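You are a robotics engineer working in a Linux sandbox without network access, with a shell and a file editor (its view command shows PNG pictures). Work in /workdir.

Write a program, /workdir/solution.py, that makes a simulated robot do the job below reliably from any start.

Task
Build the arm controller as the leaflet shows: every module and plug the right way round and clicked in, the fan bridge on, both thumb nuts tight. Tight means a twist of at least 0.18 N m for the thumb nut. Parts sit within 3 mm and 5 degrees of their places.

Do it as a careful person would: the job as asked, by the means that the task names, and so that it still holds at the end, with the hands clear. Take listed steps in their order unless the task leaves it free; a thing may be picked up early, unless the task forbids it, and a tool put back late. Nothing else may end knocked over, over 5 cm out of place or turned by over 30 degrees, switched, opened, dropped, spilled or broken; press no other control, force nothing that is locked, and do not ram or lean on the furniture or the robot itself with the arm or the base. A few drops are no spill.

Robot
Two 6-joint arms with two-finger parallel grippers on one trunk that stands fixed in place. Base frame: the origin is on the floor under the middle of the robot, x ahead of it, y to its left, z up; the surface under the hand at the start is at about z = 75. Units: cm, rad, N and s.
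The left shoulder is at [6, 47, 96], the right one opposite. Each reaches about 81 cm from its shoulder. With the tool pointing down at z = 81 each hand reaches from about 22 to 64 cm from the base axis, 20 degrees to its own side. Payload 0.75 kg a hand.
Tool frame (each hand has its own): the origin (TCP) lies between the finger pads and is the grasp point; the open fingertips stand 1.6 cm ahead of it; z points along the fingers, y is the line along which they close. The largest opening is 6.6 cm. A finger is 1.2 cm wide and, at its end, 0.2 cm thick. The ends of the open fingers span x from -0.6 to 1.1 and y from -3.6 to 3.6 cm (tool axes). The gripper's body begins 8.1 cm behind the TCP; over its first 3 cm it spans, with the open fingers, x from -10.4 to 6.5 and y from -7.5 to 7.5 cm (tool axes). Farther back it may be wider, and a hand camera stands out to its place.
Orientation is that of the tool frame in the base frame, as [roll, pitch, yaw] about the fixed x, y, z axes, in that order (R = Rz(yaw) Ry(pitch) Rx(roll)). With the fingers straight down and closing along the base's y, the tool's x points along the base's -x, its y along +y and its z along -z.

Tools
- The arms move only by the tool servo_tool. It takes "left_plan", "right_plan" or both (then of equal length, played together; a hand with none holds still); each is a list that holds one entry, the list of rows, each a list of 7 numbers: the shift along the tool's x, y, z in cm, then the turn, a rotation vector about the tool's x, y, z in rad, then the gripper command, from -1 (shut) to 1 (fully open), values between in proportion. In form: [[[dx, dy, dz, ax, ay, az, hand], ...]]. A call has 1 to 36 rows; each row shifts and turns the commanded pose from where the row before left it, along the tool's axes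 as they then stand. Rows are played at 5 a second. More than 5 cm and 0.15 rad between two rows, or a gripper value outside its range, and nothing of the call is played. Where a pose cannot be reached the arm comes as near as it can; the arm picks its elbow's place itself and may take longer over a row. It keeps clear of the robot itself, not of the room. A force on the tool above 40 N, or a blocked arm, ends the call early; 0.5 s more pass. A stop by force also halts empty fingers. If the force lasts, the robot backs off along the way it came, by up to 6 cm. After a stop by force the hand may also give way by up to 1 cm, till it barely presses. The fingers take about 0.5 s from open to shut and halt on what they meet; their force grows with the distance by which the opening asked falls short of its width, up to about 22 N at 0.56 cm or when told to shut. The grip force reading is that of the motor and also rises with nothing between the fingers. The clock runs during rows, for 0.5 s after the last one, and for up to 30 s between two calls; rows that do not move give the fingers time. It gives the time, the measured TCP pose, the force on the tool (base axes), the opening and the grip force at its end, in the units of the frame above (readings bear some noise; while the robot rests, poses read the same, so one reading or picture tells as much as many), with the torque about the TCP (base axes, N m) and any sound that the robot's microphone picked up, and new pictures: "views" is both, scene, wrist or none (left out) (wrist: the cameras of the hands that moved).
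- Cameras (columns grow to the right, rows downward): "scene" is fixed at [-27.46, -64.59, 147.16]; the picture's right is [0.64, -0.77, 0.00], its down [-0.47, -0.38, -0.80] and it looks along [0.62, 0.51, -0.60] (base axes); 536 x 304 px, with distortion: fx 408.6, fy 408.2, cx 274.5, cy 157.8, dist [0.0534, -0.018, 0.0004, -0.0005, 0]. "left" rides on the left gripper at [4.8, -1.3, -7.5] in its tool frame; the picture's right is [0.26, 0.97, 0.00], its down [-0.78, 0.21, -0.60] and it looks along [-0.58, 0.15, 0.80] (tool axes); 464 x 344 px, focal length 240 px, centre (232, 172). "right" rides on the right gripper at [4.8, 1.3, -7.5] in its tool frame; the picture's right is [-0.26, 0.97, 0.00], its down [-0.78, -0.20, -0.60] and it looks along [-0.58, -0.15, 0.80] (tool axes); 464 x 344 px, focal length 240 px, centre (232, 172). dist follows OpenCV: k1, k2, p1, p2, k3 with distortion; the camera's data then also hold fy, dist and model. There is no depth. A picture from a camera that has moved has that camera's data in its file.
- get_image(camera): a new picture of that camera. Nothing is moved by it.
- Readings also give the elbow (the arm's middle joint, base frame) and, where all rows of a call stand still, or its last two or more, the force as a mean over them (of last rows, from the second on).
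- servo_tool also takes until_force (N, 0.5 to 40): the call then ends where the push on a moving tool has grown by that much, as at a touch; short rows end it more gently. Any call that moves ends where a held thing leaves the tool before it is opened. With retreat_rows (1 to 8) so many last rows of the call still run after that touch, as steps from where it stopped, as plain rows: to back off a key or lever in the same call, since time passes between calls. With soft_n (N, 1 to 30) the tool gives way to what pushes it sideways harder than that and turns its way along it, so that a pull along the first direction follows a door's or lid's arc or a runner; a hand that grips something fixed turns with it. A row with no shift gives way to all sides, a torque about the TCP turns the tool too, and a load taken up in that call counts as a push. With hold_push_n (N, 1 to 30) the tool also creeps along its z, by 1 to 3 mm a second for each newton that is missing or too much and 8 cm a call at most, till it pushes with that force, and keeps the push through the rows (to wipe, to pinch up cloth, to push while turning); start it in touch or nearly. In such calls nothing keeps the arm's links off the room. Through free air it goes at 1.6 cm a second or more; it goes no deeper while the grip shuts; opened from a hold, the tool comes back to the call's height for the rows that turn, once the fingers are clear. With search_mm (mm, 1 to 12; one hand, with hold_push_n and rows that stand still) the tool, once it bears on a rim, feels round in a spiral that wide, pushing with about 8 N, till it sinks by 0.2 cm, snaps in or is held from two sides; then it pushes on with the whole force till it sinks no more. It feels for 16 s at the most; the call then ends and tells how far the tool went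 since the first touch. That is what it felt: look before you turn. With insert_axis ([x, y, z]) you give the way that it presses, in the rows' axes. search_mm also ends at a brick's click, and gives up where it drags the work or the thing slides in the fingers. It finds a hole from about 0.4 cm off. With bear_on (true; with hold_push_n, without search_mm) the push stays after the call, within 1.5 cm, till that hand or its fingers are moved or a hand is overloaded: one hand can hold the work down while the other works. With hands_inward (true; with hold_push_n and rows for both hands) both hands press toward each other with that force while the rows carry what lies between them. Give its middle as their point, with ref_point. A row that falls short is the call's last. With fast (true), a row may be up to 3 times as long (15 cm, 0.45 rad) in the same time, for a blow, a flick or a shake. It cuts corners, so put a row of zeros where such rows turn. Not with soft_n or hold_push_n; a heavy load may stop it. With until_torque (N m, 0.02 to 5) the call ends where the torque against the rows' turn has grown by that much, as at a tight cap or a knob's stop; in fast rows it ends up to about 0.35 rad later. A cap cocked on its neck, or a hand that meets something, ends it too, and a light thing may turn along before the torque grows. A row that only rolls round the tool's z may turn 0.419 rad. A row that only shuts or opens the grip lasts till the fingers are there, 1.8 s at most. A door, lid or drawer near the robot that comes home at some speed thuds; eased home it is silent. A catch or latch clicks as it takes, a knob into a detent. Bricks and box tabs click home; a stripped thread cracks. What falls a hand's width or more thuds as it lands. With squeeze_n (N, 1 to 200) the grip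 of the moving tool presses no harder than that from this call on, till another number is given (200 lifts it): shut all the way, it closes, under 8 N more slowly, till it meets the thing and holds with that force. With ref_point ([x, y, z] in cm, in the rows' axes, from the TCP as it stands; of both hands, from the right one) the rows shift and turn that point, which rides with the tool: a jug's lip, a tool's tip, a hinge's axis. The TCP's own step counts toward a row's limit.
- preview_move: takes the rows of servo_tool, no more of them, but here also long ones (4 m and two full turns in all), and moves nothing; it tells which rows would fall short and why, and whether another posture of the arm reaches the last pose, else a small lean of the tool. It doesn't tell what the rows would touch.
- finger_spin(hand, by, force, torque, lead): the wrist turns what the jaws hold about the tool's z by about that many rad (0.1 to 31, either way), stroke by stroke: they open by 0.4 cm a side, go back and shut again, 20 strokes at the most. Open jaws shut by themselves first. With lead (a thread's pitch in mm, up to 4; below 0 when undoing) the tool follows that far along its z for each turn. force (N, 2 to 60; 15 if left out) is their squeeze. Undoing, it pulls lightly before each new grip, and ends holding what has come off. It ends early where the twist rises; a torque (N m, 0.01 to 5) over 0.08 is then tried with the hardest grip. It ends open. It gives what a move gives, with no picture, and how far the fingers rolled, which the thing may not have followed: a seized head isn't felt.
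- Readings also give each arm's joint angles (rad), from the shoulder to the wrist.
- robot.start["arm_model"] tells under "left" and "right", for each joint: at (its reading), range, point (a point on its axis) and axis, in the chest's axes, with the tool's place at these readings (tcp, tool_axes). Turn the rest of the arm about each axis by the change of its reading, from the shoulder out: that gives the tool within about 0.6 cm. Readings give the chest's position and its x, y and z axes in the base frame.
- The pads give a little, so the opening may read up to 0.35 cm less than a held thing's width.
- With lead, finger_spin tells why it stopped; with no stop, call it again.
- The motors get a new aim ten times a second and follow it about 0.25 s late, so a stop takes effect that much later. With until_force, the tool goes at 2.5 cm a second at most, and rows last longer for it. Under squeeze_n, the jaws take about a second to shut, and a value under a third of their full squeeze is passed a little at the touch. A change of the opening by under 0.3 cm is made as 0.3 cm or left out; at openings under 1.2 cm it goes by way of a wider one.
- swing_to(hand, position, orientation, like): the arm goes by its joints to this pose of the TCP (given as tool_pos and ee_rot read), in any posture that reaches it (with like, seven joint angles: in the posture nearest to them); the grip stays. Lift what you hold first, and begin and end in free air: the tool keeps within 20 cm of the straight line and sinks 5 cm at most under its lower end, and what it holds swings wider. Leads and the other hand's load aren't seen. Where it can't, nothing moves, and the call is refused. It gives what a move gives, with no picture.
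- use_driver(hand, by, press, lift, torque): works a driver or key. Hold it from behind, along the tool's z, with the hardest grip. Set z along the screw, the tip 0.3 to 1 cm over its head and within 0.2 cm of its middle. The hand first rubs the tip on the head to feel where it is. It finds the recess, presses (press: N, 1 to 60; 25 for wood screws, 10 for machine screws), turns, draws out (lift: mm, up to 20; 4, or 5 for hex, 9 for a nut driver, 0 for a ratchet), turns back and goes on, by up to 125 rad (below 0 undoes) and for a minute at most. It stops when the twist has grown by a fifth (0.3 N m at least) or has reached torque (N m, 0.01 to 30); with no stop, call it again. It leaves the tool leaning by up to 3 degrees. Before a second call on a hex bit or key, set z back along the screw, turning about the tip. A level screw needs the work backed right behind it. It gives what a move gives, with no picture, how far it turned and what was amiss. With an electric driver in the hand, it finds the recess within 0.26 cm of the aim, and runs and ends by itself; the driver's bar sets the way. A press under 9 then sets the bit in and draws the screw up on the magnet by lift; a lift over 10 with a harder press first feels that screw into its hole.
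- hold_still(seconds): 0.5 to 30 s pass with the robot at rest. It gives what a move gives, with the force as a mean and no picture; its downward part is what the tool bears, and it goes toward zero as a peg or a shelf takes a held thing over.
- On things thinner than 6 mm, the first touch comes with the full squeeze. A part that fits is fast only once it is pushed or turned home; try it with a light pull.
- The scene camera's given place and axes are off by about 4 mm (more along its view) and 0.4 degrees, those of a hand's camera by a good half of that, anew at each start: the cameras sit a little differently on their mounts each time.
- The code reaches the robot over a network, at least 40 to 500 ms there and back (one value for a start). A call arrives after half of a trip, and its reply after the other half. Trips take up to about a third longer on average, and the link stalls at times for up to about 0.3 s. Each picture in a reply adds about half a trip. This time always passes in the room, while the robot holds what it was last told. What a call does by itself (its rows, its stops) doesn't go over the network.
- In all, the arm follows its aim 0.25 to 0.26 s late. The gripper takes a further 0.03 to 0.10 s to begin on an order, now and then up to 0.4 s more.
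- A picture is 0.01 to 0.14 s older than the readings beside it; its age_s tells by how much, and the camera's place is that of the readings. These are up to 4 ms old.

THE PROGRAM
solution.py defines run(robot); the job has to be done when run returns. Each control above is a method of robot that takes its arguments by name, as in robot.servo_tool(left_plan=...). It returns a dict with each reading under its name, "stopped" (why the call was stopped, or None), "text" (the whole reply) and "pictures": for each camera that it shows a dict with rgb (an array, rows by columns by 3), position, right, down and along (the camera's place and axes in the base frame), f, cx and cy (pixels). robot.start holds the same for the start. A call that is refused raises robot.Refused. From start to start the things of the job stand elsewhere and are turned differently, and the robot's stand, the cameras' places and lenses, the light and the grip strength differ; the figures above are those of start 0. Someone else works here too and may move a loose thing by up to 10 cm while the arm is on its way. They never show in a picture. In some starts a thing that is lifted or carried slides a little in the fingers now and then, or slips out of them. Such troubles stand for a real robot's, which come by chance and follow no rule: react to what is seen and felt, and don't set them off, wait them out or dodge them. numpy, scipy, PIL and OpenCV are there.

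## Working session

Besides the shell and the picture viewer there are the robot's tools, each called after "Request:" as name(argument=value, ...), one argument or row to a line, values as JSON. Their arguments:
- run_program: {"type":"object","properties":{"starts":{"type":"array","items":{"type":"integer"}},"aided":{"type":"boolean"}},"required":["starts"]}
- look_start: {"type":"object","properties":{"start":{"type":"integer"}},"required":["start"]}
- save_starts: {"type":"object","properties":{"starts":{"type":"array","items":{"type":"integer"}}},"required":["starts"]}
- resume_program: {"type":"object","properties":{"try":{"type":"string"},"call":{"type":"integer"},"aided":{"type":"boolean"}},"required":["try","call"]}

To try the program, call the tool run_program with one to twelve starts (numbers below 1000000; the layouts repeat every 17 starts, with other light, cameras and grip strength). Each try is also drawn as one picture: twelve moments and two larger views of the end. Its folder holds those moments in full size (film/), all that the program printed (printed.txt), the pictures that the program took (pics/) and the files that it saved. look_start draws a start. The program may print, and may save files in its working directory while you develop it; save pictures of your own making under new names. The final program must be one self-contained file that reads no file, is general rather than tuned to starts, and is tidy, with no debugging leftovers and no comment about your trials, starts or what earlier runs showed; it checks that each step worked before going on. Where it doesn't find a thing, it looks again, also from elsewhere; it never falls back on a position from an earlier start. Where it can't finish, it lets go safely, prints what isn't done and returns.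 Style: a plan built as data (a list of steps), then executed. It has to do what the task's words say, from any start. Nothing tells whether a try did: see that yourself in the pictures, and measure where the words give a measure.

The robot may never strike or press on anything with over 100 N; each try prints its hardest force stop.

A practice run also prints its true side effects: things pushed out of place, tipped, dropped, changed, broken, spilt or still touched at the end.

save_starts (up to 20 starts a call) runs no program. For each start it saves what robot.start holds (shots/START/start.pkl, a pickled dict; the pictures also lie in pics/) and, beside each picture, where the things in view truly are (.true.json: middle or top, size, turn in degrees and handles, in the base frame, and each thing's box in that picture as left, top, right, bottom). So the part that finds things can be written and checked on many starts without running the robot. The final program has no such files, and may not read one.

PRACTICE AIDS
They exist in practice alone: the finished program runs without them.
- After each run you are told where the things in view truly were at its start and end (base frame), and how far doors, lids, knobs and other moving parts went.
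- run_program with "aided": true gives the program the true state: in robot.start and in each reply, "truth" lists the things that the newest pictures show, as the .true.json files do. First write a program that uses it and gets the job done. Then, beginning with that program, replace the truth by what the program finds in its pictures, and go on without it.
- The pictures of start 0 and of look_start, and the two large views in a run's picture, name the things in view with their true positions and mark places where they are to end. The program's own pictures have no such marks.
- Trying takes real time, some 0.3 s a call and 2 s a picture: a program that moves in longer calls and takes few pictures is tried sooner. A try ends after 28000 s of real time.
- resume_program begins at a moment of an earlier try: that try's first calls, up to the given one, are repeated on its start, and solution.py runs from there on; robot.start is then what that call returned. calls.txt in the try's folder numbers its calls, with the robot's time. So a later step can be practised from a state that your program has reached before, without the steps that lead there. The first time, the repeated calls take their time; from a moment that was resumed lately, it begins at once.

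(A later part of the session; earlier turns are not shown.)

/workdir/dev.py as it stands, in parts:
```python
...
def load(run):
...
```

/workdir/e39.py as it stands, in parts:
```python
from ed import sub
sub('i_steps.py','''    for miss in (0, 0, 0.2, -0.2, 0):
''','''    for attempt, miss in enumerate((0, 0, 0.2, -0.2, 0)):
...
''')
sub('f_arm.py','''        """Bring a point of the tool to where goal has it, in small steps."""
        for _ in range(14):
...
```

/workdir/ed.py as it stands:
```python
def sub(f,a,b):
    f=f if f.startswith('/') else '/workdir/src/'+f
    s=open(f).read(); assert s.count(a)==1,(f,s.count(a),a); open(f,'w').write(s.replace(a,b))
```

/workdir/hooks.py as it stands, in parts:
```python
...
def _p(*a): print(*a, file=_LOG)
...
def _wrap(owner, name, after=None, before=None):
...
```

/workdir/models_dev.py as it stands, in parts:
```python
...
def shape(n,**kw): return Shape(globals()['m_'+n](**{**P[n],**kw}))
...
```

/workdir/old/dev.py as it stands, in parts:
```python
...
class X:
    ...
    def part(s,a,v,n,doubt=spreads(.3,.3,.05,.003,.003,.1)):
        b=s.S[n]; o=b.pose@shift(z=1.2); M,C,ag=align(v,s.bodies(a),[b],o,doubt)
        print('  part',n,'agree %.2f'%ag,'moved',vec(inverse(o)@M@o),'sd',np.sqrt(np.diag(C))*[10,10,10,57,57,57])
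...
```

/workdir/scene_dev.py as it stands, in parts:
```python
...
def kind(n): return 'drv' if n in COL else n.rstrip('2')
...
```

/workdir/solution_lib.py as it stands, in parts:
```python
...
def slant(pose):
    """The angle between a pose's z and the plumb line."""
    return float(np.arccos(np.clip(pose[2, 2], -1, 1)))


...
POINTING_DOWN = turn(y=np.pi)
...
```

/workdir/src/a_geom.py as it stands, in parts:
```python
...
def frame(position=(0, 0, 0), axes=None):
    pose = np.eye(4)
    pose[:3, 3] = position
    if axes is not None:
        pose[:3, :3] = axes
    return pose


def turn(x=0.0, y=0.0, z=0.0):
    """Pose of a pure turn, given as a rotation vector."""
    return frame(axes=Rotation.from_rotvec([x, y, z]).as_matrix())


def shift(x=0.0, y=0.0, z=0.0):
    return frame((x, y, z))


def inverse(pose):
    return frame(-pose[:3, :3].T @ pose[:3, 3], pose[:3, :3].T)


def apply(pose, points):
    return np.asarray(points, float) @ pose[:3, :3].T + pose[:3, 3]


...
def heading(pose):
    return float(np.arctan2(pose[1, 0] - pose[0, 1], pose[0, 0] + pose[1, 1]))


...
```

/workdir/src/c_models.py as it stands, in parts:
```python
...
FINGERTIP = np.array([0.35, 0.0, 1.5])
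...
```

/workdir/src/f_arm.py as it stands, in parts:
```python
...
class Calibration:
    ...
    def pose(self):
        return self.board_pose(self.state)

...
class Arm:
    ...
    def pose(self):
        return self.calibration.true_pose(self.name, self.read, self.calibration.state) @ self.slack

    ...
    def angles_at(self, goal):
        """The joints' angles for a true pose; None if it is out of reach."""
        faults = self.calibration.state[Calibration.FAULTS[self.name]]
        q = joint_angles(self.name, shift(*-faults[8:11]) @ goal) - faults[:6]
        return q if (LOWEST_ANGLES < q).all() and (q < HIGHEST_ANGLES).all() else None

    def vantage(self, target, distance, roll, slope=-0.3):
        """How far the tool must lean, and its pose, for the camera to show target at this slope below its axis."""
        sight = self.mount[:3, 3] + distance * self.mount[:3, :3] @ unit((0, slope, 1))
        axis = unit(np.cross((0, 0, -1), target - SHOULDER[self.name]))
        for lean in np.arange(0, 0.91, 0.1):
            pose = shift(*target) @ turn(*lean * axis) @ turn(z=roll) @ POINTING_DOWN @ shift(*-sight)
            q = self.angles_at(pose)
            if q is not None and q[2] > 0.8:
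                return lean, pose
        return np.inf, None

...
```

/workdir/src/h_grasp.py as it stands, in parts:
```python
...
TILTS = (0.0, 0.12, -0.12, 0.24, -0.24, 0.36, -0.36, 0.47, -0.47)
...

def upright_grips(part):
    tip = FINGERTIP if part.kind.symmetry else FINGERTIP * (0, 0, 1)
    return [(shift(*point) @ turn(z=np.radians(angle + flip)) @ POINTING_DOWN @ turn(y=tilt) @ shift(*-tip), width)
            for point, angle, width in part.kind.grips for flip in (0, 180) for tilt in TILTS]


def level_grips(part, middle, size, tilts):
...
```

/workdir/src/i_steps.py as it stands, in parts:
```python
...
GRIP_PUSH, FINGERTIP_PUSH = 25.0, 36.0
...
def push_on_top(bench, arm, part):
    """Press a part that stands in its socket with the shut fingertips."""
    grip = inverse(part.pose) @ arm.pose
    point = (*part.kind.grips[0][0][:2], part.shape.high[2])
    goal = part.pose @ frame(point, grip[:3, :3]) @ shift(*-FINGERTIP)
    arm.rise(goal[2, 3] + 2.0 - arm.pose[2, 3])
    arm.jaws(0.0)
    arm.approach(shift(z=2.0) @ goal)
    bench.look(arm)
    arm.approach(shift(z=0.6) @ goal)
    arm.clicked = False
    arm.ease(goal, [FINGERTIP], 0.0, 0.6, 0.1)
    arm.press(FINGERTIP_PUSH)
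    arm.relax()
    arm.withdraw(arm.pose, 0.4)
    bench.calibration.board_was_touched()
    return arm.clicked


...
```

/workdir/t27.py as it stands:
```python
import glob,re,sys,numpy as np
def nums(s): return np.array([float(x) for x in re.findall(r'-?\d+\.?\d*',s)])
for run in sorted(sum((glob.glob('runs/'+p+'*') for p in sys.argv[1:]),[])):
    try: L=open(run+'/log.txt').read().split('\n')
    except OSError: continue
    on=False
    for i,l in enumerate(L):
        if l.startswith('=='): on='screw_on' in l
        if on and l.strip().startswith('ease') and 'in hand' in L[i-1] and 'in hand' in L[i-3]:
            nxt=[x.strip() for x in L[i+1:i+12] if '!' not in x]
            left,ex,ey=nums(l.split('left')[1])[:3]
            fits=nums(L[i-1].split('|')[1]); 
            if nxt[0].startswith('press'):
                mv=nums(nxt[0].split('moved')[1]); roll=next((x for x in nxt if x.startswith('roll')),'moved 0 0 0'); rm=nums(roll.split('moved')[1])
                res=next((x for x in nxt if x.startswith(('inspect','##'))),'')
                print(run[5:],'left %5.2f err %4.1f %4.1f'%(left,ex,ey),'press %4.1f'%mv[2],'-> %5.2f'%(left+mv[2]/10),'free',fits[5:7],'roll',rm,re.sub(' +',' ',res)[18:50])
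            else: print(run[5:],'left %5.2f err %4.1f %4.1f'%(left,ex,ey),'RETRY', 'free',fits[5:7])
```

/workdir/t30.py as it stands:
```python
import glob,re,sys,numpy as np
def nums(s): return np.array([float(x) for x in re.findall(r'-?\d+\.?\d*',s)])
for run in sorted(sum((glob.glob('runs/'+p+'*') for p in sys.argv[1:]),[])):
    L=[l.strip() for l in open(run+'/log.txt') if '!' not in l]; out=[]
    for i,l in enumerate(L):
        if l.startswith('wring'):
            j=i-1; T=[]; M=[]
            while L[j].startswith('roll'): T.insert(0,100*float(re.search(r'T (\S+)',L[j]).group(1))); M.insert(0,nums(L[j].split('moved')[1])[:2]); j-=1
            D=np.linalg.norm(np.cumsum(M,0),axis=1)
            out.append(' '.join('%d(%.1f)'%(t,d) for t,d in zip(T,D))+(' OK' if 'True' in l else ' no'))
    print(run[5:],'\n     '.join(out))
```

```bash
cd /workdir && cat t28.py; python3 t28.py 039 | awk '{print}' | cut -c1-150 | grep -i -B1 -A1 retry | head -120
```

```text
import glob,re,sys,numpy as np
def nums(s): return np.array([float(x) for x in re.findall(r'-?\d+\.?\d*',s)])
good=[]
for run in sorted(sum((glob.glob('runs/'+p+'*') for p in sys.argv[1:]),[])):
    try: L=open(run+'/log.txt').read().split('\n')
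    except OSError: continue
    on=False
    for i,l in enumerate(L):
        if l.startswith('=='): on='plug_in' in l or 'lay_on' in l; name=l.split("'")[1] if on else ''
        j=i-1
        while j>0 and '!' in L[j]: j-=1
        if on and l.strip().startswith('ease') and 'in hand' in L[j] and 'in hand' in L[j-2]:
            nxt=[x.strip() for x in L[i+1:i+12] if '!' not in x]
            left,ex,ey=nums(l.split('left')[1])[:3]
            insp=next((x for x in nxt[:5] if x.startswith(('inspect','##'))),'')
            if nxt[0].startswith('press') and 'NO' not in nxt[0] or (name=='fan bridge' and insp): good.append((name,left,np.hypot(ex,ey)/10,run))
            else: print(run[5:],name,'left %5.2f err %4.1f %4.1f'%(left,ex,ey),re.sub(' +',' ',nxt[0])[:70],'|',re.sub(' +',' ',insp)[-36:])
for n in sorted({g[0] for g in good}):
    a=np.array([g[1:3] for g in good if g[0]==n]); print(n,len(a),'left',a[:,0].mean().round(2),a[:,0].std().round(2),np.sort(a[:,0])[-4:],'aside',a[:,1].mean().round(2),np.sort(a[:,1])[-3:].round(2),'sum',np.sort(a.sum(1))[-5:].round(2))
```

```bash
cd /workdir && python3 t27.py 039 | cut -c1-170; python3 t30.py 039; grep -h "centre" runs/039_*/log.txt | awk '{print $2}' | sort -n | uniq -c | tr '\n' ';'
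```

```text
039_start340 left  0.37 err -0.5 -0.9 RETRY free [ 1.1 -1.6]
039_start340 left  0.12 err -1.1  0.2 press -0.1 ->  0.11 free [ 0.2 -0.3] roll [-0.8 -0.7 -1.5] 0.78 1.00 [-0.2 -0.2 0.5 0.1 0. 
039_start340 left  0.08 err -0.3 -0.4 press -0.3 ->  0.05 free [ 1.3 -1.6] roll [ 0.5 -0.2 -2.2] 0.86 1.00 [ 0. 0.1 0.7 -0.1 0. -
039_start341 left  0.08 err  0.1  0.3 press -0.1 ->  0.07 free [1.1 0.2] roll [ 0.3  1.  -1. ] 0.70 1.00 [ 0.2 -0.1 0.3 -0. 0.1
039_start341 left  0.22 err -0.5 -0.5 press -0.2 ->  0.20 free [ 1.2 -0.2] roll [-1.1  0.3 -1.2] 0.79 1.00 [-0. -0.2 0.4 -0. 0. -
039_start342 left  0.01 err -0.6  0.7 press -0.0 ->  0.01 free [ 0.3 -1.4] roll [-0.4 -0.5 -1.5] 0.77 1.00 [-0.2 -0.2 0.5 0. -0. 
039_start342 left  0.12 err  0.6 -0.2 press -1.0 ->  0.02 free [ 0.6 -1.1] roll [-1.5  0.8 -3. ] 0.92 1.00 [ 0.1 -0. 0.6 -0. 0.1 
039_start343 left -0.04 err  0.1  0.9 press -0.1 -> -0.05 free [ 0.2 -1.5] roll [-0.   0.5 -1.1] 0.77 1.00 [-0.2 -0.2 0.9 0.1 -0.
039_start343 left  0.14 err -0.8 -0.1 press -0.1 ->  0.13 free [ 0.6 -1.2] roll [-1.   2.2 -1.1] 0.90 1.00 [-0. 0.1 1. -0. 0.1 0.
039_start344 left  0.08 err -0.2  0.1 press -0.3 ->  0.05 free [ 0.7 -0.7] roll [ 2.3  2.9 -4.5] 0.72 1.00 [-0. -0.2 0.3 0.1 0.1 
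039_start344 left  0.09 err  0.4  0.1 press  0.0 ->  0.09 free [ 1.  -2.3] roll [-2.8  0.6 -1.2] 0.85 1.00 [ 0. -0.1 0.4 0.1 0. -
039_start345 left  0.12 err -0.2 -0.1 press  0.0 ->  0.12 free [ 0.6 -0.7] roll [ 0.6  0.6 -1.6] 0.80 1.00 [-0.2 -0.3 0.6 0.1 0. 
039_start345 left  0.09 err -0.2  0.3 press  0.0 ->  0.09 free [-0.3 -0.2] roll [ 0.4 -0.1 -1.1] 0.86 1.00 [-0.1 0. 0.5 0.1 0. 0.
039_start346 left  0.06 err -0.5  0.3 press  0.0 ->  0.06 free [-0.5 -0.7] roll [ 2.7  2.2 -1.2] 0.72 1.00 [-0. -0.1 0.4 0. 0.1 -
039_start346 left  0.14 err  0.2  0.2 press -0.0 ->  0.14 free [ 0.7 -2.1] roll [-0.1  0.2 -0.8] 0.80 1.00 [-0. -0.2 0.7 0. 0. 0.
039_start347 left  0.01 err -0.0  0.8 press  0.0 ->  0.01 free [ 0.6 -0.9] roll [-1.9 -2.1 -1.7] 0.71 1.00 [ 0.1 -0.1 0.4 0.1 0.1
039_start347 left  0.10 err  0.7  0.4 press -0.2 ->  0.08 free [ 1.3 -2.8] roll [ 0.4 -0.4 -0.7] 0.83 1.00 [-0. -0.2 0.8 0.1 0. -
039_start348 left -0.06 err -0.4  1.4 press -0.1 -> -0.07 free [ 0.5 -2.3] roll [-0.9 -1.5 -1.3] 0.73 1.00 [-0. -0.2 0.8 0.1 0. -
039_start348 left  0.09 err -0.2  0.7 press -0.1 ->  0.08 free [ 1.2 -1.8] roll [-1.5  2.3 -1.9] 0.89 1.00 [ 0.1 0.2 0.9 -0.1 0.1
039_start349 left  0.05 err -0.3  0.6 press -0.1 ->  0.04 free [ 0.8 -1.8] roll [ 1.   1.2 -1.3] 0.75 1.00 [-0.1 -0.2 0.6 0.1 0.1
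039_start349 left  0.18 err  0.0  0.1 press -0.1 ->  0.17 free [-0.1 -0.2] roll [-0.4  0.3 -2.2] 0.87 1.00 [ 0.1 0.1 0.6 -0.1 0.1
039_start352 left -0.01 err -0.8  0.4 press -0.0 -> -0.01 free [-0.6 -0.5] roll [ 0.7  1.  -1.2] 0.79 1.00 [-0. -0.1 0.1 0.1 0. -
039_start352 left  0.16 err -0.3 -0.1 press -0.0 ->  0.16 free [ 1.  -0.9] roll [-0.7  0.3 -1.4] 0.86 1.00 [ 0. -0. 0.4 -0. 0.1 0
039_start356 left  0.32 err  0.1  0.1 RETRY free [ 0.5 -0.6]
039_start356 left -0.04 err -0.5  0.7 press  0.0 -> -0.04 free [ 0.5 -0.5] roll [-0.7  0.  -1.5] 0.81 1.00 [-0.1 -0.1 0.5 0. 0. -
039_start356 left  0.09 err  0.0  0.1 press -0.1 ->  0.08 free [ 0.9 -1.4] roll [ 0.1  0.1 -1. ] 0.88 1.00 [ 0.1 0. 0.3 -0. 0.1 -
039_start340 4(0.4) 14(0.9) 19(0.8) 24(0.5) 32(0.6) OK
     18(0.1) 24(0.1) 27(0.1) 36(0.2) OK
039_start341 15(0.0) 23(0.1) 27(0.1) 38(0.2) OK
     20(0.0) 27(0.1) 28(0.1) OK
039_start342 23(0.0) 31(0.1) 23(0.2) OK
     20(0.1) 23(0.1) 28(0.1) 27(0.2) OK
039_start343 21(0.0) 25(0.1) 34(0.0) OK
     21(0.0) 24(0.1) 30(0.1) OK
039_start344 9(0.2) 19(0.2) 23(0.2) 28(0.3) 31(0.4) OK
     12(0.1) 18(0.1) 19(0.1) 27(0.2) 28(0.5) OK
039_start345 25(0.1) 25(0.0) 35(0.1) OK
     22(0.1) 26(0.2) 36(0.1) OK
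039_start346 14(0.3) -2(0.4) 16(0.4) 20(0.6) 26(0.7) 34(0.7) OK
     18(0.1) 26(0.1) 32(0.1) OK
039_start347 19(0.1) 18(0.1) 13(0.0) 8(0.2) 28(0.2) 32(0.3) 39(0.2) OK
     18(0.1) 21(0.1) 27(0.3) 28(0.6) OK
039_start348 17(0.1) 24(0.1) 32(0.1) 42(0.2) OK
     16(0.1) 21(0.2) 28(0.2) 35(0.6) OK
039_start349 17(0.1) 21(0.1) 35(0.1) 35(0.1) OK
     24(0.0) 28(0.1) 27(0.4) OK
039_start352 20(0.1) 18(0.6) 15(0.2) 25(0.6) 36(0.6) OK
     14(0.0) 19(0.1) 28(0.1) 34(0.1) OK
039_start356 18(0.0) 9(0.2) 21(0.4) 30(0.3) 34(0.4) OK
     18(0.2) 21(0.1) 31(0.4) 33(0.5) OK
      3 1;     12 2;     28 3;     50 4;     59 5;     29 6;      8 7;      3 8;
```

```bash
cd /workdir && python3 t28.py 039 | cut -c1-170
```

```text
039_start340 processor left  0.49 err  0.9 -1.1 withdraw 3 steps worst 3.1 | 
039_start340 relay left  0.54 err  0.8  2.0 withdraw 4 steps worst 2.3 | 
039_start340 white driver left  0.38 err -0.3 -0.4 withdraw 3 steps worst 1.9 | 
039_start340 white driver left  0.46 err  0.2 -0.2 withdraw 4 steps worst 2.1 | 
039_start340 white driver left  0.59 err  0.1 -0.0 withdraw 4 steps worst 2.8 | 
039_start340 white driver left  0.56 err  0.4 -0.5 withdraw 4 steps worst 4.4 | 
039_start340 white driver left  0.47 err  0.7 -0.4 withdraw 4 steps worst 2.0 | ack: the white driver does not go in
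039_start340 white driver left  0.43 err  1.2 -1.7 withdraw 3 steps worst 1.6 | 
039_start341 processor left  0.86 err -2.6 -1.1 withdraw 4 steps worst 3.1 | 
039_start341 regulator left  0.02 err  0.1 -0.1 press 6 steps NO CLICK F [ 1.99 -2.4 27. ] moved [-0.3 0.6 -3.3] | .84 1.00 [-0.2 -0.1 1.2 0.8 0.1 0.2]
039_start341 yellow driver left  0.59 err  1.6 -1.9 withdraw 5 steps worst 1.5 | 
039_start342 regulator left  0.36 err  0.2 -0.5 withdraw 5 steps worst 1.2 | r has shifted too far in the fingers
039_start342 white driver left  0.43 err  0.6 -0.7 withdraw 4 steps worst 3.0 | 
039_start342 white driver left  0.69 err -0.1 -1.3 withdraw 4 steps worst 2.2 | 
039_start342 white driver left  0.66 err -0.1 -0.1 withdraw 4 steps worst 1.6 | 
039_start343 relay left  0.43 err  0.5  0.6 withdraw 4 steps worst 1.3 | 
039_start344 regulator left  0.47 err  0.2 -0.2 withdraw 5 steps worst 3.5 | 
039_start344 terminal plug left  0.53 err  0.5 -0.2 withdraw 6 steps worst 2.9 | 
039_start346 relay left  0.47 err  0.4 -0.9 withdraw 5 steps worst 2.1 | 
039_start348 regulator left -0.07 err  0.2  0.4 press 5 steps NO CLICK F [ 0.16 -1.27 25.33] moved [-0.5 0.5 -1.2] | .86 1.00 [-0.2 -0.2 1.7 0.7 0.2 0.1]
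039_start348 regulator left  0.44 err  0.4 -0.4 withdraw 5 steps worst 2.4 | 
039_start348 terminal plug left  0.70 err  0.6 -1.8 withdraw 2 steps worst 0.5 | 
039_start349 relay left  0.67 err  1.2  0.5 withdraw 3 steps worst 2.2 | 
039_start349 white driver left  0.22 err  0.9  0.3 withdraw 6 steps worst 4.0 | 
039_start349 white driver left  0.24 err  1.3  0.1 withdraw 4 steps worst 1.6 | 
039_start349 white driver left  0.64 err -0.2 -0.2 withdraw 4 steps worst 2.1 | 
039_start349 white driver left  0.68 err  0.1 -0.4 withdraw 4 steps worst 3.9 | 
039_start349 white driver left  0.56 err  1.2  0.5 withdraw 4 steps worst 2.1 | ack: the white driver does not go in
039_start349 white driver left  0.31 err  0.3 -1.0 withdraw 5 steps worst 1.5 | 
039_start352 white driver left  0.39 err  0.5 -0.5 withdraw 3 steps worst 1.8 | 
039_start352 terminal plug left  0.54 err  0.5  1.0 withdraw 3 steps worst 1.5 | 
039_start356 processor left  0.54 err  0.0 -0.2 withdraw 4 steps worst 2.2 | 
039_start356 processor left  0.63 err  0.1  0.5 withdraw 4 steps worst 1.6 | 
039_start356 relay left  0.64 err  0.3  1.2 withdraw 4 steps worst 1.1 | 
039_start356 white driver left  0.36 err  0.5 -0.7 withdraw 3 steps worst 1.6 | 
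039_start356 terminal plug left  0.59 err -1.8 -0.3 withdraw 3 steps worst 1.5 | 
fan bridge 12 left 0.02 0.04 [0.04 0.05 0.09 0.09] aside 0.09 [0.13 0.13 0.13] sum [0.12 0.15 0.16 0.16 0.17]
processor 12 left 0.11 0.05 [0.16 0.16 0.18 0.2 ] aside 0.05 [0.07 0.08 0.08] sum [0.16 0.18 0.19 0.2  0.28]
red driver 12 left -0.01 0.08 [0.   0.04 0.08 0.17] aside 0.07 [0.09 0.09 0.1 ] sum [0.07 0.09 0.12 0.14 0.27]
regulator 12 left 0.1 0.05 [0.12 0.14 0.18 0.18] aside 0.05 [0.08 0.09 0.1 ] sum [0.17 0.18 0.19 0.25 0.26]
relay 12 left 0.12 0.06 [0.17 0.18 0.18 0.24] aside 0.06 [0.07 0.08 0.08] sum [0.18 0.21 0.22 0.24 0.27]
terminal plug 24 left 0.12 0.05 [0.19 0.2  0.21 0.21] aside 0.06 [0.09 0.1  0.13] sum [0.24 0.26 0.26 0.3  0.3 ]
white driver 12 left 0.1 0.08 [0.17 0.17 0.17 0.21] aside 0.06 [0.07 0.07 0.18] sum [0.18 0.18 0.21 0.24 0.39]
yellow driver 12 left 0.05 0.06 [0.09 0.11 0.11 0.14] aside 0.06 [0.1  0.1  0.11] sum [0.13 0.14 0.17 0.17 0.24]
```

```bash
cd /workdir && cat > e40.py <<'EOF'
from ed import sub
sub('h_grasp.py','''def upright_grips(part):
    tip = FINGERTIP if part.kind.symmetry else FINGERTIP * (0, 0, 1)
    return [(shift(*point) @ turn(z=np.radians(angle + flip)) @ POINTING_DOWN @ turn(y=tilt) @ shift(*-tip), width)
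            for point, angle, width in part.kind.grips for flip in (0, 180) for tilt in TILTS]
''','''def upright_grips(part):
    """A tilted grip lies higher, so that the fingertips' lower corners get no deeper than level ones."""
    tip = FINGERTIP if part.kind.symmetry else FINGERTIP * (0, 0, 1)
    return [(shift(x, y, z + 0.5 * abs(tilt)) @ turn(z=np.radians(angle + flip)) @ POINTING_DOWN @ turn(y=tilt) @ shift(*-tip), width)
            for (x, y, z), angle, width in part.kind.grips for flip in (0, 180) for tilt in TILTS]
''')
sub('i_steps.py','''    """Press a part that stands in its socket with the shut fingertips."""
    grip = inverse(part.pose) @ arm.pose
    point = (*part.kind.grips[0][0][:2], part.shape.high[2])
    goal = part.pose @ frame(point, grip[:3, :3]) @ shift(*-FINGERTIP)
''','''    """Press a part that stands in its socket with the shut fingertips, which point straight down if the arm has the reach."""
    point = apply(part.pose, (*part.kind.grips[0][0][:2], part.shape.high[2]))
    goal = shift(*point) @ turn(z=heading(arm.pose @ POINTING_DOWN)) @ POINTING_DOWN @ shift(*-FINGERTIP)
    if not arm.reaches_well(goal):
        goal = frame(point, arm.pose[:3, :3]) @ shift(*-FINGERTIP)
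''')
sub('f_arm.py','''            q = self.angles_at(pose)
            if q is not None and q[2] > 0.8:
                return lean, pose
''','''            if self.reaches_well(pose):
                return lean, pose
''')
sub('f_arm.py','''    def vantage(self,''','''    def reaches_well(self, goal):
        """Whether the arm gets to a true pose with its elbow still bent."""
        q = self.angles_at(goal)
        return q is not None and q[2] > 0.8

    def vantage(self,''')
EOF
python3 e40.py && cat src/a_geom.py && cat x4_drop.py && cat build.py
```

```text
from collections import deque, namedtuple
from itertools import islice
from operator import attrgetter

import cv2
import numpy as np
from scipy import sparse
from scipy.linalg import block_diag
from scipy.spatial.transform import Rotation


# ---------------------------------------------------------------- poses (4 x 4, cm)

def frame(position=(0, 0, 0), axes=None):
    pose = np.eye(4)
    pose[:3, 3] = position
    if axes is not None:
        pose[:3, :3] = axes
    return pose


def turn(x=0.0, y=0.0, z=0.0):
    """Pose of a pure turn, given as a rotation vector."""
    return frame(axes=Rotation.from_rotvec([x, y, z]).as_matrix())


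def shift(x=0.0, y=0.0, z=0.0):
    return frame((x, y, z))


def inverse(pose):
    return frame(-pose[:3, :3].T @ pose[:3, 3], pose[:3, :3].T)


def apply(pose, points):
    return np.asarray(points, float) @ pose[:3, :3].T + pose[:3, 3]


def to_vector(pose):
    return np.r_[pose[:3, 3], Rotation.from_matrix(pose[:3, :3]).as_rotvec()]


def from_vector(vector):
    return frame(vector[:3], Rotation.from_rotvec(vector[3:]).as_matrix())


def heading(pose):
    return float(np.arctan2(pose[1, 0] - pose[0, 1], pose[0, 0] + pose[1, 1]))


def slant(pose):
    """The angle between a pose's z and the plumb line."""
    return float(np.arccos(np.clip(pose[2, 2], -1, 1)))


def offset(pose, other):
    """How far a pose lies from another sideways and upward, and by what angle."""
    way = to_vector(inverse(other) @ pose)
    return norm(way[:2]), way[2], norm(way[3:])


def levelled(pose):
    """The upright pose at the same place whose x lies under the most level of this pose's axes."""
    x, y = pose[:2, np.argmin(np.abs(pose[2, :3]))]
    return shift(*pose[:3, 3]) @ turn(z=np.arctan2(y, x))


def lattice(low, high, spacing):
    """Points that fill a box, its corners among them."""
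    lines = [np.linspace(a, b, int(np.ceil((b - a) / spacing)) + 1) for a, b in zip(low, high)]
    return np.stack(np.meshgrid(*lines), -1).reshape(-1, len(lines))


def wrap(angle):
    return (angle + np.pi) % (2 * np.pi) - np.pi


def norm(vector):
    return float(np.linalg.norm(vector))


def unit(vector):
    return np.asarray(vector, float) / norm(vector)


def spreads(*values):
    return np.diag(np.square(values))


# ---- development only: let a carried part fall now and then, to test the recovery
_move = Arm.move
def _dropping_move(arm, *goals, **k):
    rng = _S.setdefault('rng', np.random.default_rng(int(abs(arm.robot.start['left_tool_pos'][0] * 1000 + arm.robot.start['right_tool_pos'][1] * 77))))
    part = arm.load
    if part and len(goals) > 5 and _S.get('drops', 0) < 4 and part.name not in _S.setdefault('dropped', []) and rng.random() < _S.get('chance', 0.4):
        n = int(rng.integers(1, len(goals) - 1)); _S['drops'] = _S.get('drops', 0) + 1; _S['dropped'].append(part.name)
        _move(arm, *goals[:n], **k)
        _p('## TEST DROP', part.name, '%d/%d' % (n, len(goals)), 'at', apply(inverse(_S['bench'].board.pose), part.middle))
        arm.load = None; arm.jaws(arm.width + 1.5); arm.load = part; arm.jaws(0.0)
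        goals = goals[n:]
    return _move(arm, *goals, **k)
Arm.move = _dropping_move
import glob,sys
text=''.join(open(f).read() for f in sorted(glob.glob('/workdir/src/*.py')))
if 'final' not in sys.argv: text+=open('/workdir/hooks.py').read()
for extra in sys.argv[1:]:
    if extra.endswith('.py'): text+=open(extra).read()
compile(text,'solution.py','exec'); open('/workdir/solution.py','w').write(text)
```

```bash
cd /workdir && export OMP_NUM_THREADS=1 && cat > x5_weak.py <<'EOF'


# ---- development only: leave out the first press now and then, to test the fingertip push
_press = Arm.press
def _weak_press(arm, limit):
    rng = _S.setdefault('rng', np.random.default_rng(int(abs(arm.robot.start['left_tool_pos'][0] * 1000 + arm.robot.start['right_tool_pos'][1] * 77))))
    if limit == GRIP_PUSH and arm.load.name not in _S.setdefault('weak', []) and rng.random() < (0.6 if slant(arm.pose @ POINTING_DOWN) > 0.1 else 0.2):
        _S['weak'].append(arm.load.name); _p('## TEST WEAK', arm.load.name, 'tilt %.2f' % slant(arm.pose @ POINTING_DOWN)); return
    return _press(arm, limit)
Arm.press = _weak_press
_wrap(_G, 'push_on_top', lambda r, s, b, arm, part: _p('    pushed', part.name, r, 'tilt %.2f' % slant(arm.pose @ POINTING_DOWN)))
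EOF
python3 build.py x5_weak.py && (timeout 560 python3 fake.py 4 "(42.7,10)" "()" > fake_out.txt 2>&1; tail -3 fake_out.txt; grep -n "TEST\|pushed\|HOOK\|Traceback\|setback" log.txt | head -20)
```

```text
not done: the regulator, the relay, the BASE driver, the LIFT driver, the GRIP driver, the inner terminal plug, the outer terminal plug, the fan bridge, the first thumb nut, the second thumb nut
cpu 127 looks 80
t 670 {} [('proc', True), ('regu', True), ('rela', 0), ('red ', 0), ('yell', 0), ('whit', 0), ('term', 0), ('term', 0), ('fan ', 0), ('thum', 0), ('thum', 0)]
```

```bash
cd /workdir && cat fake_out.txt | head -20; ls -la log.txt; cat fake.py | head -150
```

```text
setback: the regulator is not to be seen in its place
setback: the regulator is not to be seen in its place
setback: the regulator is not to be seen in its place
setback: the regulator is not to be seen in its place
setback: the regulator is not to be seen in its place
setback: the regulator is not to be seen in its place
not done: the regulator, the relay, the BASE driver, the LIFT driver, the GRIP driver, the inner terminal plug, the outer terminal plug, the fan bridge, the first thumb nut, the second thumb nut
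cpu 127 looks 80
t 670 {} [('proc', True), ('regu', True), ('rela', 0), ('red ', 0), ('yell', 0), ('whit', 0), ('term', 0), ('term', 0), ('fan ', 0), ('thum', 0), ('thum', 0)]
-rw-r--r-- 1 agent agent 0 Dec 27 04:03 log.txt
# a stand-in robot with a crude world, drawn by the program's own renderer: catches slips of the pen
import pickle,sys,numpy as np
REL={'fan bridge':[(10.5,0)],'processor':[(8.8,18)],'regulator':[(9.8,-14)],'relay':[(9.8,-21)],'red driver':[(2.3,13.5)],'yellow driver':[(2.3,20.5)],'white driver':[(-4.2,13.5)],'terminal plug':[(-4.7,-13.5),(-4.7,-20.5)],'thumb nut':[(2.5,-13.5),(2.5,-20.5)]}
def make(G,centre,tumble={},slips=(),seed=0):
    globals().update({k:v for k,v in G.items() if not k.startswith('__') and k not in ('print',)})
    return Fake(centre,tumble,slips,seed)
class Fake:
    class Refused(Exception): pass
    def __init__(s,centre,tumble,slips,seed):
        st=pickle.load(open('/workdir/shots/0/start.pkl','rb')); s.rng=np.random.default_rng(seed); s.slips=set(slips); s.lifts=0; s.t=0; s.hits={}
        s.T={h:frame(st[h+'_tool_pos'],Rotation.from_euler('xyz',st[h+'_ee_rot']).as_matrix()) for h in SHOULDER}
        s.C=dict(s.T); s.w={h:6.6 for h in SHOULDER}; s.F={h:0. for h in SHOULDER}; s.twist=0; s.held={h:None for h in SHOULDER}; s.mount={}
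        for h in SHOULDER:
            p=st['pictures'][h]; M=inverse(s.T[h])@frame(p['position'],Rotation.from_matrix(np.stack([p['right'],p['down'],p['along']],1)).as_matrix())
            s.mount[h]=shift(*camera_offset([(View(p,M),6.6)]))@M
        s.B=shift(*centre,FLOOR); s.board,s.tray=(Thing(Kind(n,1,1,sh,[])) for n,sh in (('board',board_shape()),('tray',tray_shape())))
        s.board.put(s.B); s.tray.put(s.B@shift(2.8,0,-.4)); s.parts=[]
        for k in KIT:
            for xy in REL[k.name]:
                p=Thing(k); p.put(s.B@shift(*xy)); p.turns=0; p.home=False; s.parts.append(p)
        s.start=dict(st,text='',stopped=None)
    def drop(s,p,face=None):
        P=p.pose
        if face is None: 
            i=np.argmax(np.abs(P[2,:3])); a=P[:3,i]*np.sign(P[2,i])
            if not p.kind.symmetry and i<2: a=unit(np.array([0,0,1.])-P[:3,2]*P[2,2])
            R=turn(*np.cross(a,(0,0,1))*(np.arccos(np.clip(a[2],-1,1))/max(norm(np.cross(a,(0,0,1))),1e-9)))@frame(axes=P[:3,:3])
        else: R=turn(z=s.rng.uniform(0,7))@face
        m=p.middle; R=shift(*m[:2],0)@p.shape.resting(R); z=s.ground(p,R); p.put(shift(z=z)@R)
    def ground(s,p,P):
        l=apply(inverse(s.B),P[:3,3])
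        if slant(P)<.1:
            if any(norm(l[:2]-x[:2])<.15 for x in SOCKETS.values()): return FLOOR+PCB_TOP
            if p.name=='fan bridge' and norm(l[:2]-(.83,0))<.15: return FLOOR+POST_TOP
            if p.name=='thumb nut' and any(norm(l[:2]-x)<.15 for x in STUDS.values()): return FLOOR+max(NUT_START-p.turns*.0136,NUT_HOME)
        return float(Relief([t for t in [s.tray,s.board]+s.parts if t is not p],0).under(apply(P,lattice(p.shape.low*.6,p.shape.high*.6,.5))).max())
    def reply(s,text='',stopped=None):
        r=dict(text=text,stopped=stopped,time_s=s.t)
        for h in SHOULDER:
            r.update({h+'_tool_pos':s.T[h][:3,3].copy(),h+'_ee_rot':Rotation.from_matrix(s.T[h][:3,:3]).as_euler('xyz'),h+'_width':s.w[h],h+'_ft_force':[0,0,s.F[h]],h+'_ft_torque':[0,0,s.twist+s.rng.normal()*.03]})
        return r
    def servo_tool(s,ref_point=(0,0,0),until_torque=None,**k):
        (key,plan),=k.items(); h=key[:-5]; text=''; s.t+=.8
        for row in plan[0]:
            row=np.array(row); s.t+=.2
            if norm(row[:3])>5 or norm(row[3:6])>(.15 if norm(row[3:5]) else .419): raise s.Refused(str(row))
            old=s.T[h]; s.T[h]=s.C[h]=s.C[h]@shift(*ref_point)@from_vector(row[:6])@shift(*-np.array(ref_point)); want=(row[6]+1)*3.3; p=s.held[h]
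            q=joint_angles(h,s.T[h])
            if (q<LOWEST_ANGLES-.15).any() or (q>HIGHEST_ANGLES+.15).any() or q[2]<.2: s.hits['limit %s'%np.flatnonzero((q<LOWEST_ANGLES-.15)|(q>HIGHEST_ANGLES+.15))]=round(s.t)
            if p and want>s.w[h]: s.T[h]=s.C[h]=old; s.held[h]=None; s.drop(p); s.w[h]=want; s.F[h]=0; s.twist=0; p=None
            elif not p:
                s.w[h]=want
                if want<.1:
                    tip=apply(s.T[h],FINGERTIP); p=min(s.parts,key=lambda p:gap(tip[None],p))
                    if gap(tip[None],p)<.1 and tip[2]<p.top-.3:
                        y=apply(inverse(s.T[h])@p.pose,p.shape.points)[:,1]; s.held[h]=p; s.w[h]=np.ptp(y) if not(p.upright and p.kind.grips[0][2]<np.ptp(y)-.3 and p.name[:3] in 'pro reg red yel whi fan') else p.kind.grips[0][2]
                        s.rel=inverse(s.T[h])@p.pose; s.lifts+=1; s.z0=s.T[h][2,3]; s.way=0
                    else: p=None
            if p:
                if s.F[h]>0 and abs(row[5])>.04 and norm(row[3:5])==0: s.T[h]=shift(z=-.3)@old@shift(*ref_point)@from_vector(row[:6])@shift(*-np.array(ref_point))
                P=s.T[h]@s.rel; on_stud=p.name=='thumb nut' and abs(P[2,3]-FLOOR-5.3)<.8 and s.ground(p,P)>FLOOR+5
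                if on_stud and abs(row[5])>.01:
                    p.turns+=row[5]; s.twist=min(.33,.04+max(0,p.turns-39)*.8)
                    if until_torque and s.twist>.15: return s.reply(text,'torque')
                if s.F[h]>0 and not (abs(row[5])>.04 and norm(row[3:5])==0): s.T[h]=shift(z=s.C[h][2,3]-old[2,3])@old; P=s.T[h]@s.rel
                depth=s.ground(p,P)-apply(P,p.shape.points)[:,2].min()
                if depth>0:
                    if depth>.3 and norm(row[:2])>.5 and not s.F[h]: s.hits['load '+p.name]=round(s.t)
                    s.F[h]=7.5+depth*12; s.T[h]=shift(z=depth)@s.T[h]
                    if s.F[h]>15 and not p.home and abs(s.ground(p,P)-FLOOR-PCB_TOP)<.01: p.home=True; text='heard: snap'
                else: s.F[h]=0; s.T[h]=s.C[h]
                p.put(s.T[h]@s.rel); s.way+=norm(row[:3])
                if s.lifts in s.slips and s.way>3:
                    s.held[h]=None; s.w[h]=0; s.slips.discard(s.lifts)
                    faces=[turn(x=np.pi),turn(y=np.pi/2),turn(y=-np.pi/2)]+[turn(x=np.pi/2)]*(p.name!='processor')
                    s.drop(p,None if p.name=='fan bridge' else faces[s.rng.integers(len(faces))]); print('fake: dropped',p.name,p.middle,p.pose[2,:3]); return s.reply('','left the tool')
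            pts=apply(s.T[h],np.vstack([PALM_POINTS,open_fingers(s.w[h])]))
            if pts[:,2].min()<FLOOR+7:
                for t in [s.tray,s.board]+s.parts:
                    if t is not p and norm((t.middle-s.T[h][:3,3])[:2])<t.shape.radius+14 and gap(pts[pts[:,2]<FLOOR+7],t)==0 and norm((t.middle-s.T[h][:3,3])[:2])>1.5: s.hits['hand '+t.name]=round(s.t)
            over=(np.abs(apply(inverse(s.tray.pose),pts)[:,1])-24.95)[pts[:,2]<101.5]
            if len(over) and over.max()>3.2 and norm((s.T[h]-s.B)[:2,3])<32: s.hits['overhang %.0f'%over.max()]=round(s.t)
        return s.reply(text)
    def get_image(s,camera):
        h=camera; pic=dict(rgb=np.zeros((344,464,3)),f=240.,cx=232.,cy=172.); v=View(pic,s.T[h]@s.mount[h])
        bodies=[t.body for t in [s.tray,s.board]+s.parts]+[Body(FINGERS[d],s.T[h]@shift(y=d*s.w[h]/2)) for d in (-1,1)]
        D=Drawing(v,bodies,(np.zeros(2,int),v.size),2); D.shades[0]=40
        pic['rgb']=np.clip(blur(D.paint(D.shades),.65)+s.rng.normal(size=(344,464,3))*2,0,255).astype(np.uint8)
        return dict(s.reply(),pictures={h:pic})
if __name__=='__main__':
    import os,time; os.makedirs('/tmp/fk'+sys.argv[1],exist_ok=True); os.chdir('/tmp/fk'+sys.argv[1])
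    G={}; exec(compile(open('/workdir/solution.py').read(),'solution.py','exec'),G); G['_S']['cap']=1e5
    if len(sys.argv)>4: G['PLAN'][1:int(sys.argv[4])]=[]
    r=make(G,eval(sys.argv[2]),slips=eval(sys.argv[3]),seed=int(sys.argv[1])); G['run'](r)
    print('t %.0f'%r.t,r.hits,[(p.name[:4],p.home or round(p.turns,1)) for p in r.parts])
```

```bash
cd /workdir && grep -v "^  look" /tmp/fk4/log.txt | sed -E 's/ +/ /g' | cut -c1-180 | awk '/== plug_in \(.regulator/,/zzz/' | head -70
```

```text
== plug_in ('regulator', 'regulator') t 73
 route regulator 16.9 right spot [41.28 -3.47] up [0. 0. 1.] 0.3s
pick regulator right across [-1. 0. 0.] tilt -0.36 at [52.48 -4.02 75.4 ] call 43
 follow regulator 1.11 0.98 [ 0.2 -0. -0. -0. -0. -0.1]
 follow regulator 1.11 0.97 [-0. 0. -0. -0. 0. 0.]
 ease 6 steps, left -0.00 [-0. 0.] F [0. 0. 0.]
 holds w 1.40 [-0. -0. 0. -0. 0. 0.]
 withdraw 2 steps worst 0.0
 carried 10 rows, top 5.4 off [0. 0. 0.]
 in hand [ 0. -0. 0. 0. -0. -0.] | 0.97 [ 0. -0.1 -0. ] 0.97 [ 0. -0.1 -0. ] 0.97 [ 0. -0.1 -0. ]
 ease 7 steps, left 0.00 [0. 0.] F [0. 0. 9.88]
 withdraw 3 steps worst 0.0
 route regulator 3.5 left 0.2s
pick regulator left across [ 1. -0. 0.] tilt -0.24 at [41.28 -3.47 75.4 ] call 76
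 follow regulator 1.11 0.98 [-0. -0. 0. 0. 0. 0.]
 follow regulator 1.10 0.97 [-0. -0. 0. 0. -0. 0.]
 ease 6 steps, left 0.03 [ 0. -0.] F [0 0 0]
 holds w 1.40 [-0. -0. -0.3 -0. 0. -0. ]
 withdraw 2 steps worst 0.0
 carried 11 rows, top 10.0 off [ 0. -0. 0.]
 in hand [ 0. -0. -0.3 -0. -0. -0. ] | 0.97 [-0. -0. 0.] 0.97 [-0. -0. 0.] 0.97 [ 0. -0. 0.]
 in hand [-0. -0. -0.3 0. 0. -0. ] | 0.97 [-0. -0. 0.] 0.97 [ 0. -0. -0.] 0.97 [ 0. -0. 0.]
 ease 7 steps, left -0.00 [ 0. -0.] F [0. 0. 9.89]
## TEST WEAK regulator tilt 0.24
 withdraw 3 steps worst 0.0
 inspect regulator 1.11 0.96 [ 0. 0. 0. 0.1 -0.1 0. ]
 ease 6 steps, left -0.40 [ 0. -0.] F [0. 0. 9.9]
 ! 119 ['heard: snap'] F [ 0. 0. 17.11] T -0.04506137575506199
 press 1 steps click F [ 0. 0. 17.11] moved [0. 0. 0.]
 withdraw 2 steps worst 0.0
 pushed regulator True tilt 0.00
## setback: the regulator is not to be seen in its place
 identify regulator 1.09 [45.22 7. 77.12]
 found regulator [ 26.2 -22.1 17.2 -0. 0. 0. ]
 settle regulator 3 1.12 (array([45.32, 7.79, 78.07]), array([-0., -0., 1.]))
 route regulator 0.2 left 0.1s
pick regulator left across [-1. 0. 0.] tilt 0.00 at [45.32 7.79 77.12] call 129
 follow regulator 1.11 1.00 [ 0. -0. -0. -0. 0. -0.]
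 follow regulator 1.11 0.99 [-0. -0. 0. 0. 0. 0.]
 ease 7 steps, left -0.00 [-0. 0.] F [0 0 0]
 holds w 1.40 [-0. 0. -0. 0. -0. 0.]
 withdraw 2 steps worst 0.0
 carried 3 rows, top 6.5 off [ 0. -0. 0.]
 in hand [-0. 0. 0. 0. 0. -0.] | 0.97 [-0. -0. -0.] 0.97 [-0. -0. -0.] 0.97 [-0. -0. -0.1]
 in hand [-0. -0. 0. -0. -0. -0.] | 0.97 [ 0. -0. 0.] 0.97 [ 0. -0. 0.] 0.97 [-0. 0. 0.]
 ease 7 steps, left -0.00 [-0. 0.] F [0. 0. 9.86]
 press 3 steps NO CLICK F [ 0. 0. 30.96] moved [0. 0. 0.]
 withdraw 4 steps worst 0.0
 inspect regulator 1.11 1.00 [-0.2 0.2 0.2 -0.1 -0.1 0. ]
 ease 6 steps, left -0.40 [-0. 0.] F [0. 0. 9.9]
 press 4 steps NO CLICK F [ 0. 0. 37.94] moved [0. 0. 0.]
 withdraw 2 steps worst 0.0
 pushed regulator False tilt 0.00
## setback: the regulator is not to be seen in its place
 identify regulator 1.10 [45.08 7.09 77.12]
 found regulator [ 25.5 -21.4 17.2 -0. 0. 0.1]
 settle regulator 3 1.12 (array([45.25, 7.86, 78.07]), array([-0., 0., 1.]))
 route regulator 0.2 left 0.1s
pick regulator left across [-1. 0. 0.] tilt -0.00 at [45.25 7.86 77.12] call 186
 follow regulator 1.11 1.00 [-0. 0. -0. -0. -0. 0.]
 follow regulator 1.11 0.99 [ 0. -0. 0. 0. -0. -0.]
 ease 7 steps, left -0.00 [-0. 0.] F [0 0 0]
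 holds w 1.40 [ 0. 0. -0. 0. 0. 0.]
 withdraw 2 steps worst 0.0
 carried 3 rows, top 6.5 off [ 0. -0. 0.]
 in hand [-0. 0. -0. 0.1 0. 0. ] | 0.98 [-0. 0. -0.] 0.98 [-0. 0. -0.] 0.98 [-0. 0. -0.]
 in hand [-0. 0. -0. 0. 0. -0.] | 0.97 [-0. 0. -0.] 0.97 [-0. 0. -0.] 0.97 [-0. 0. -0.]
 ease 7 steps, left -0.00 [-0. 0.] F [0. 0. 9.89]
 press 3 steps NO CLICK F [ 0. 0. 30.99] moved [0. 0. 0.]
 withdraw 4 steps worst 0.0
```

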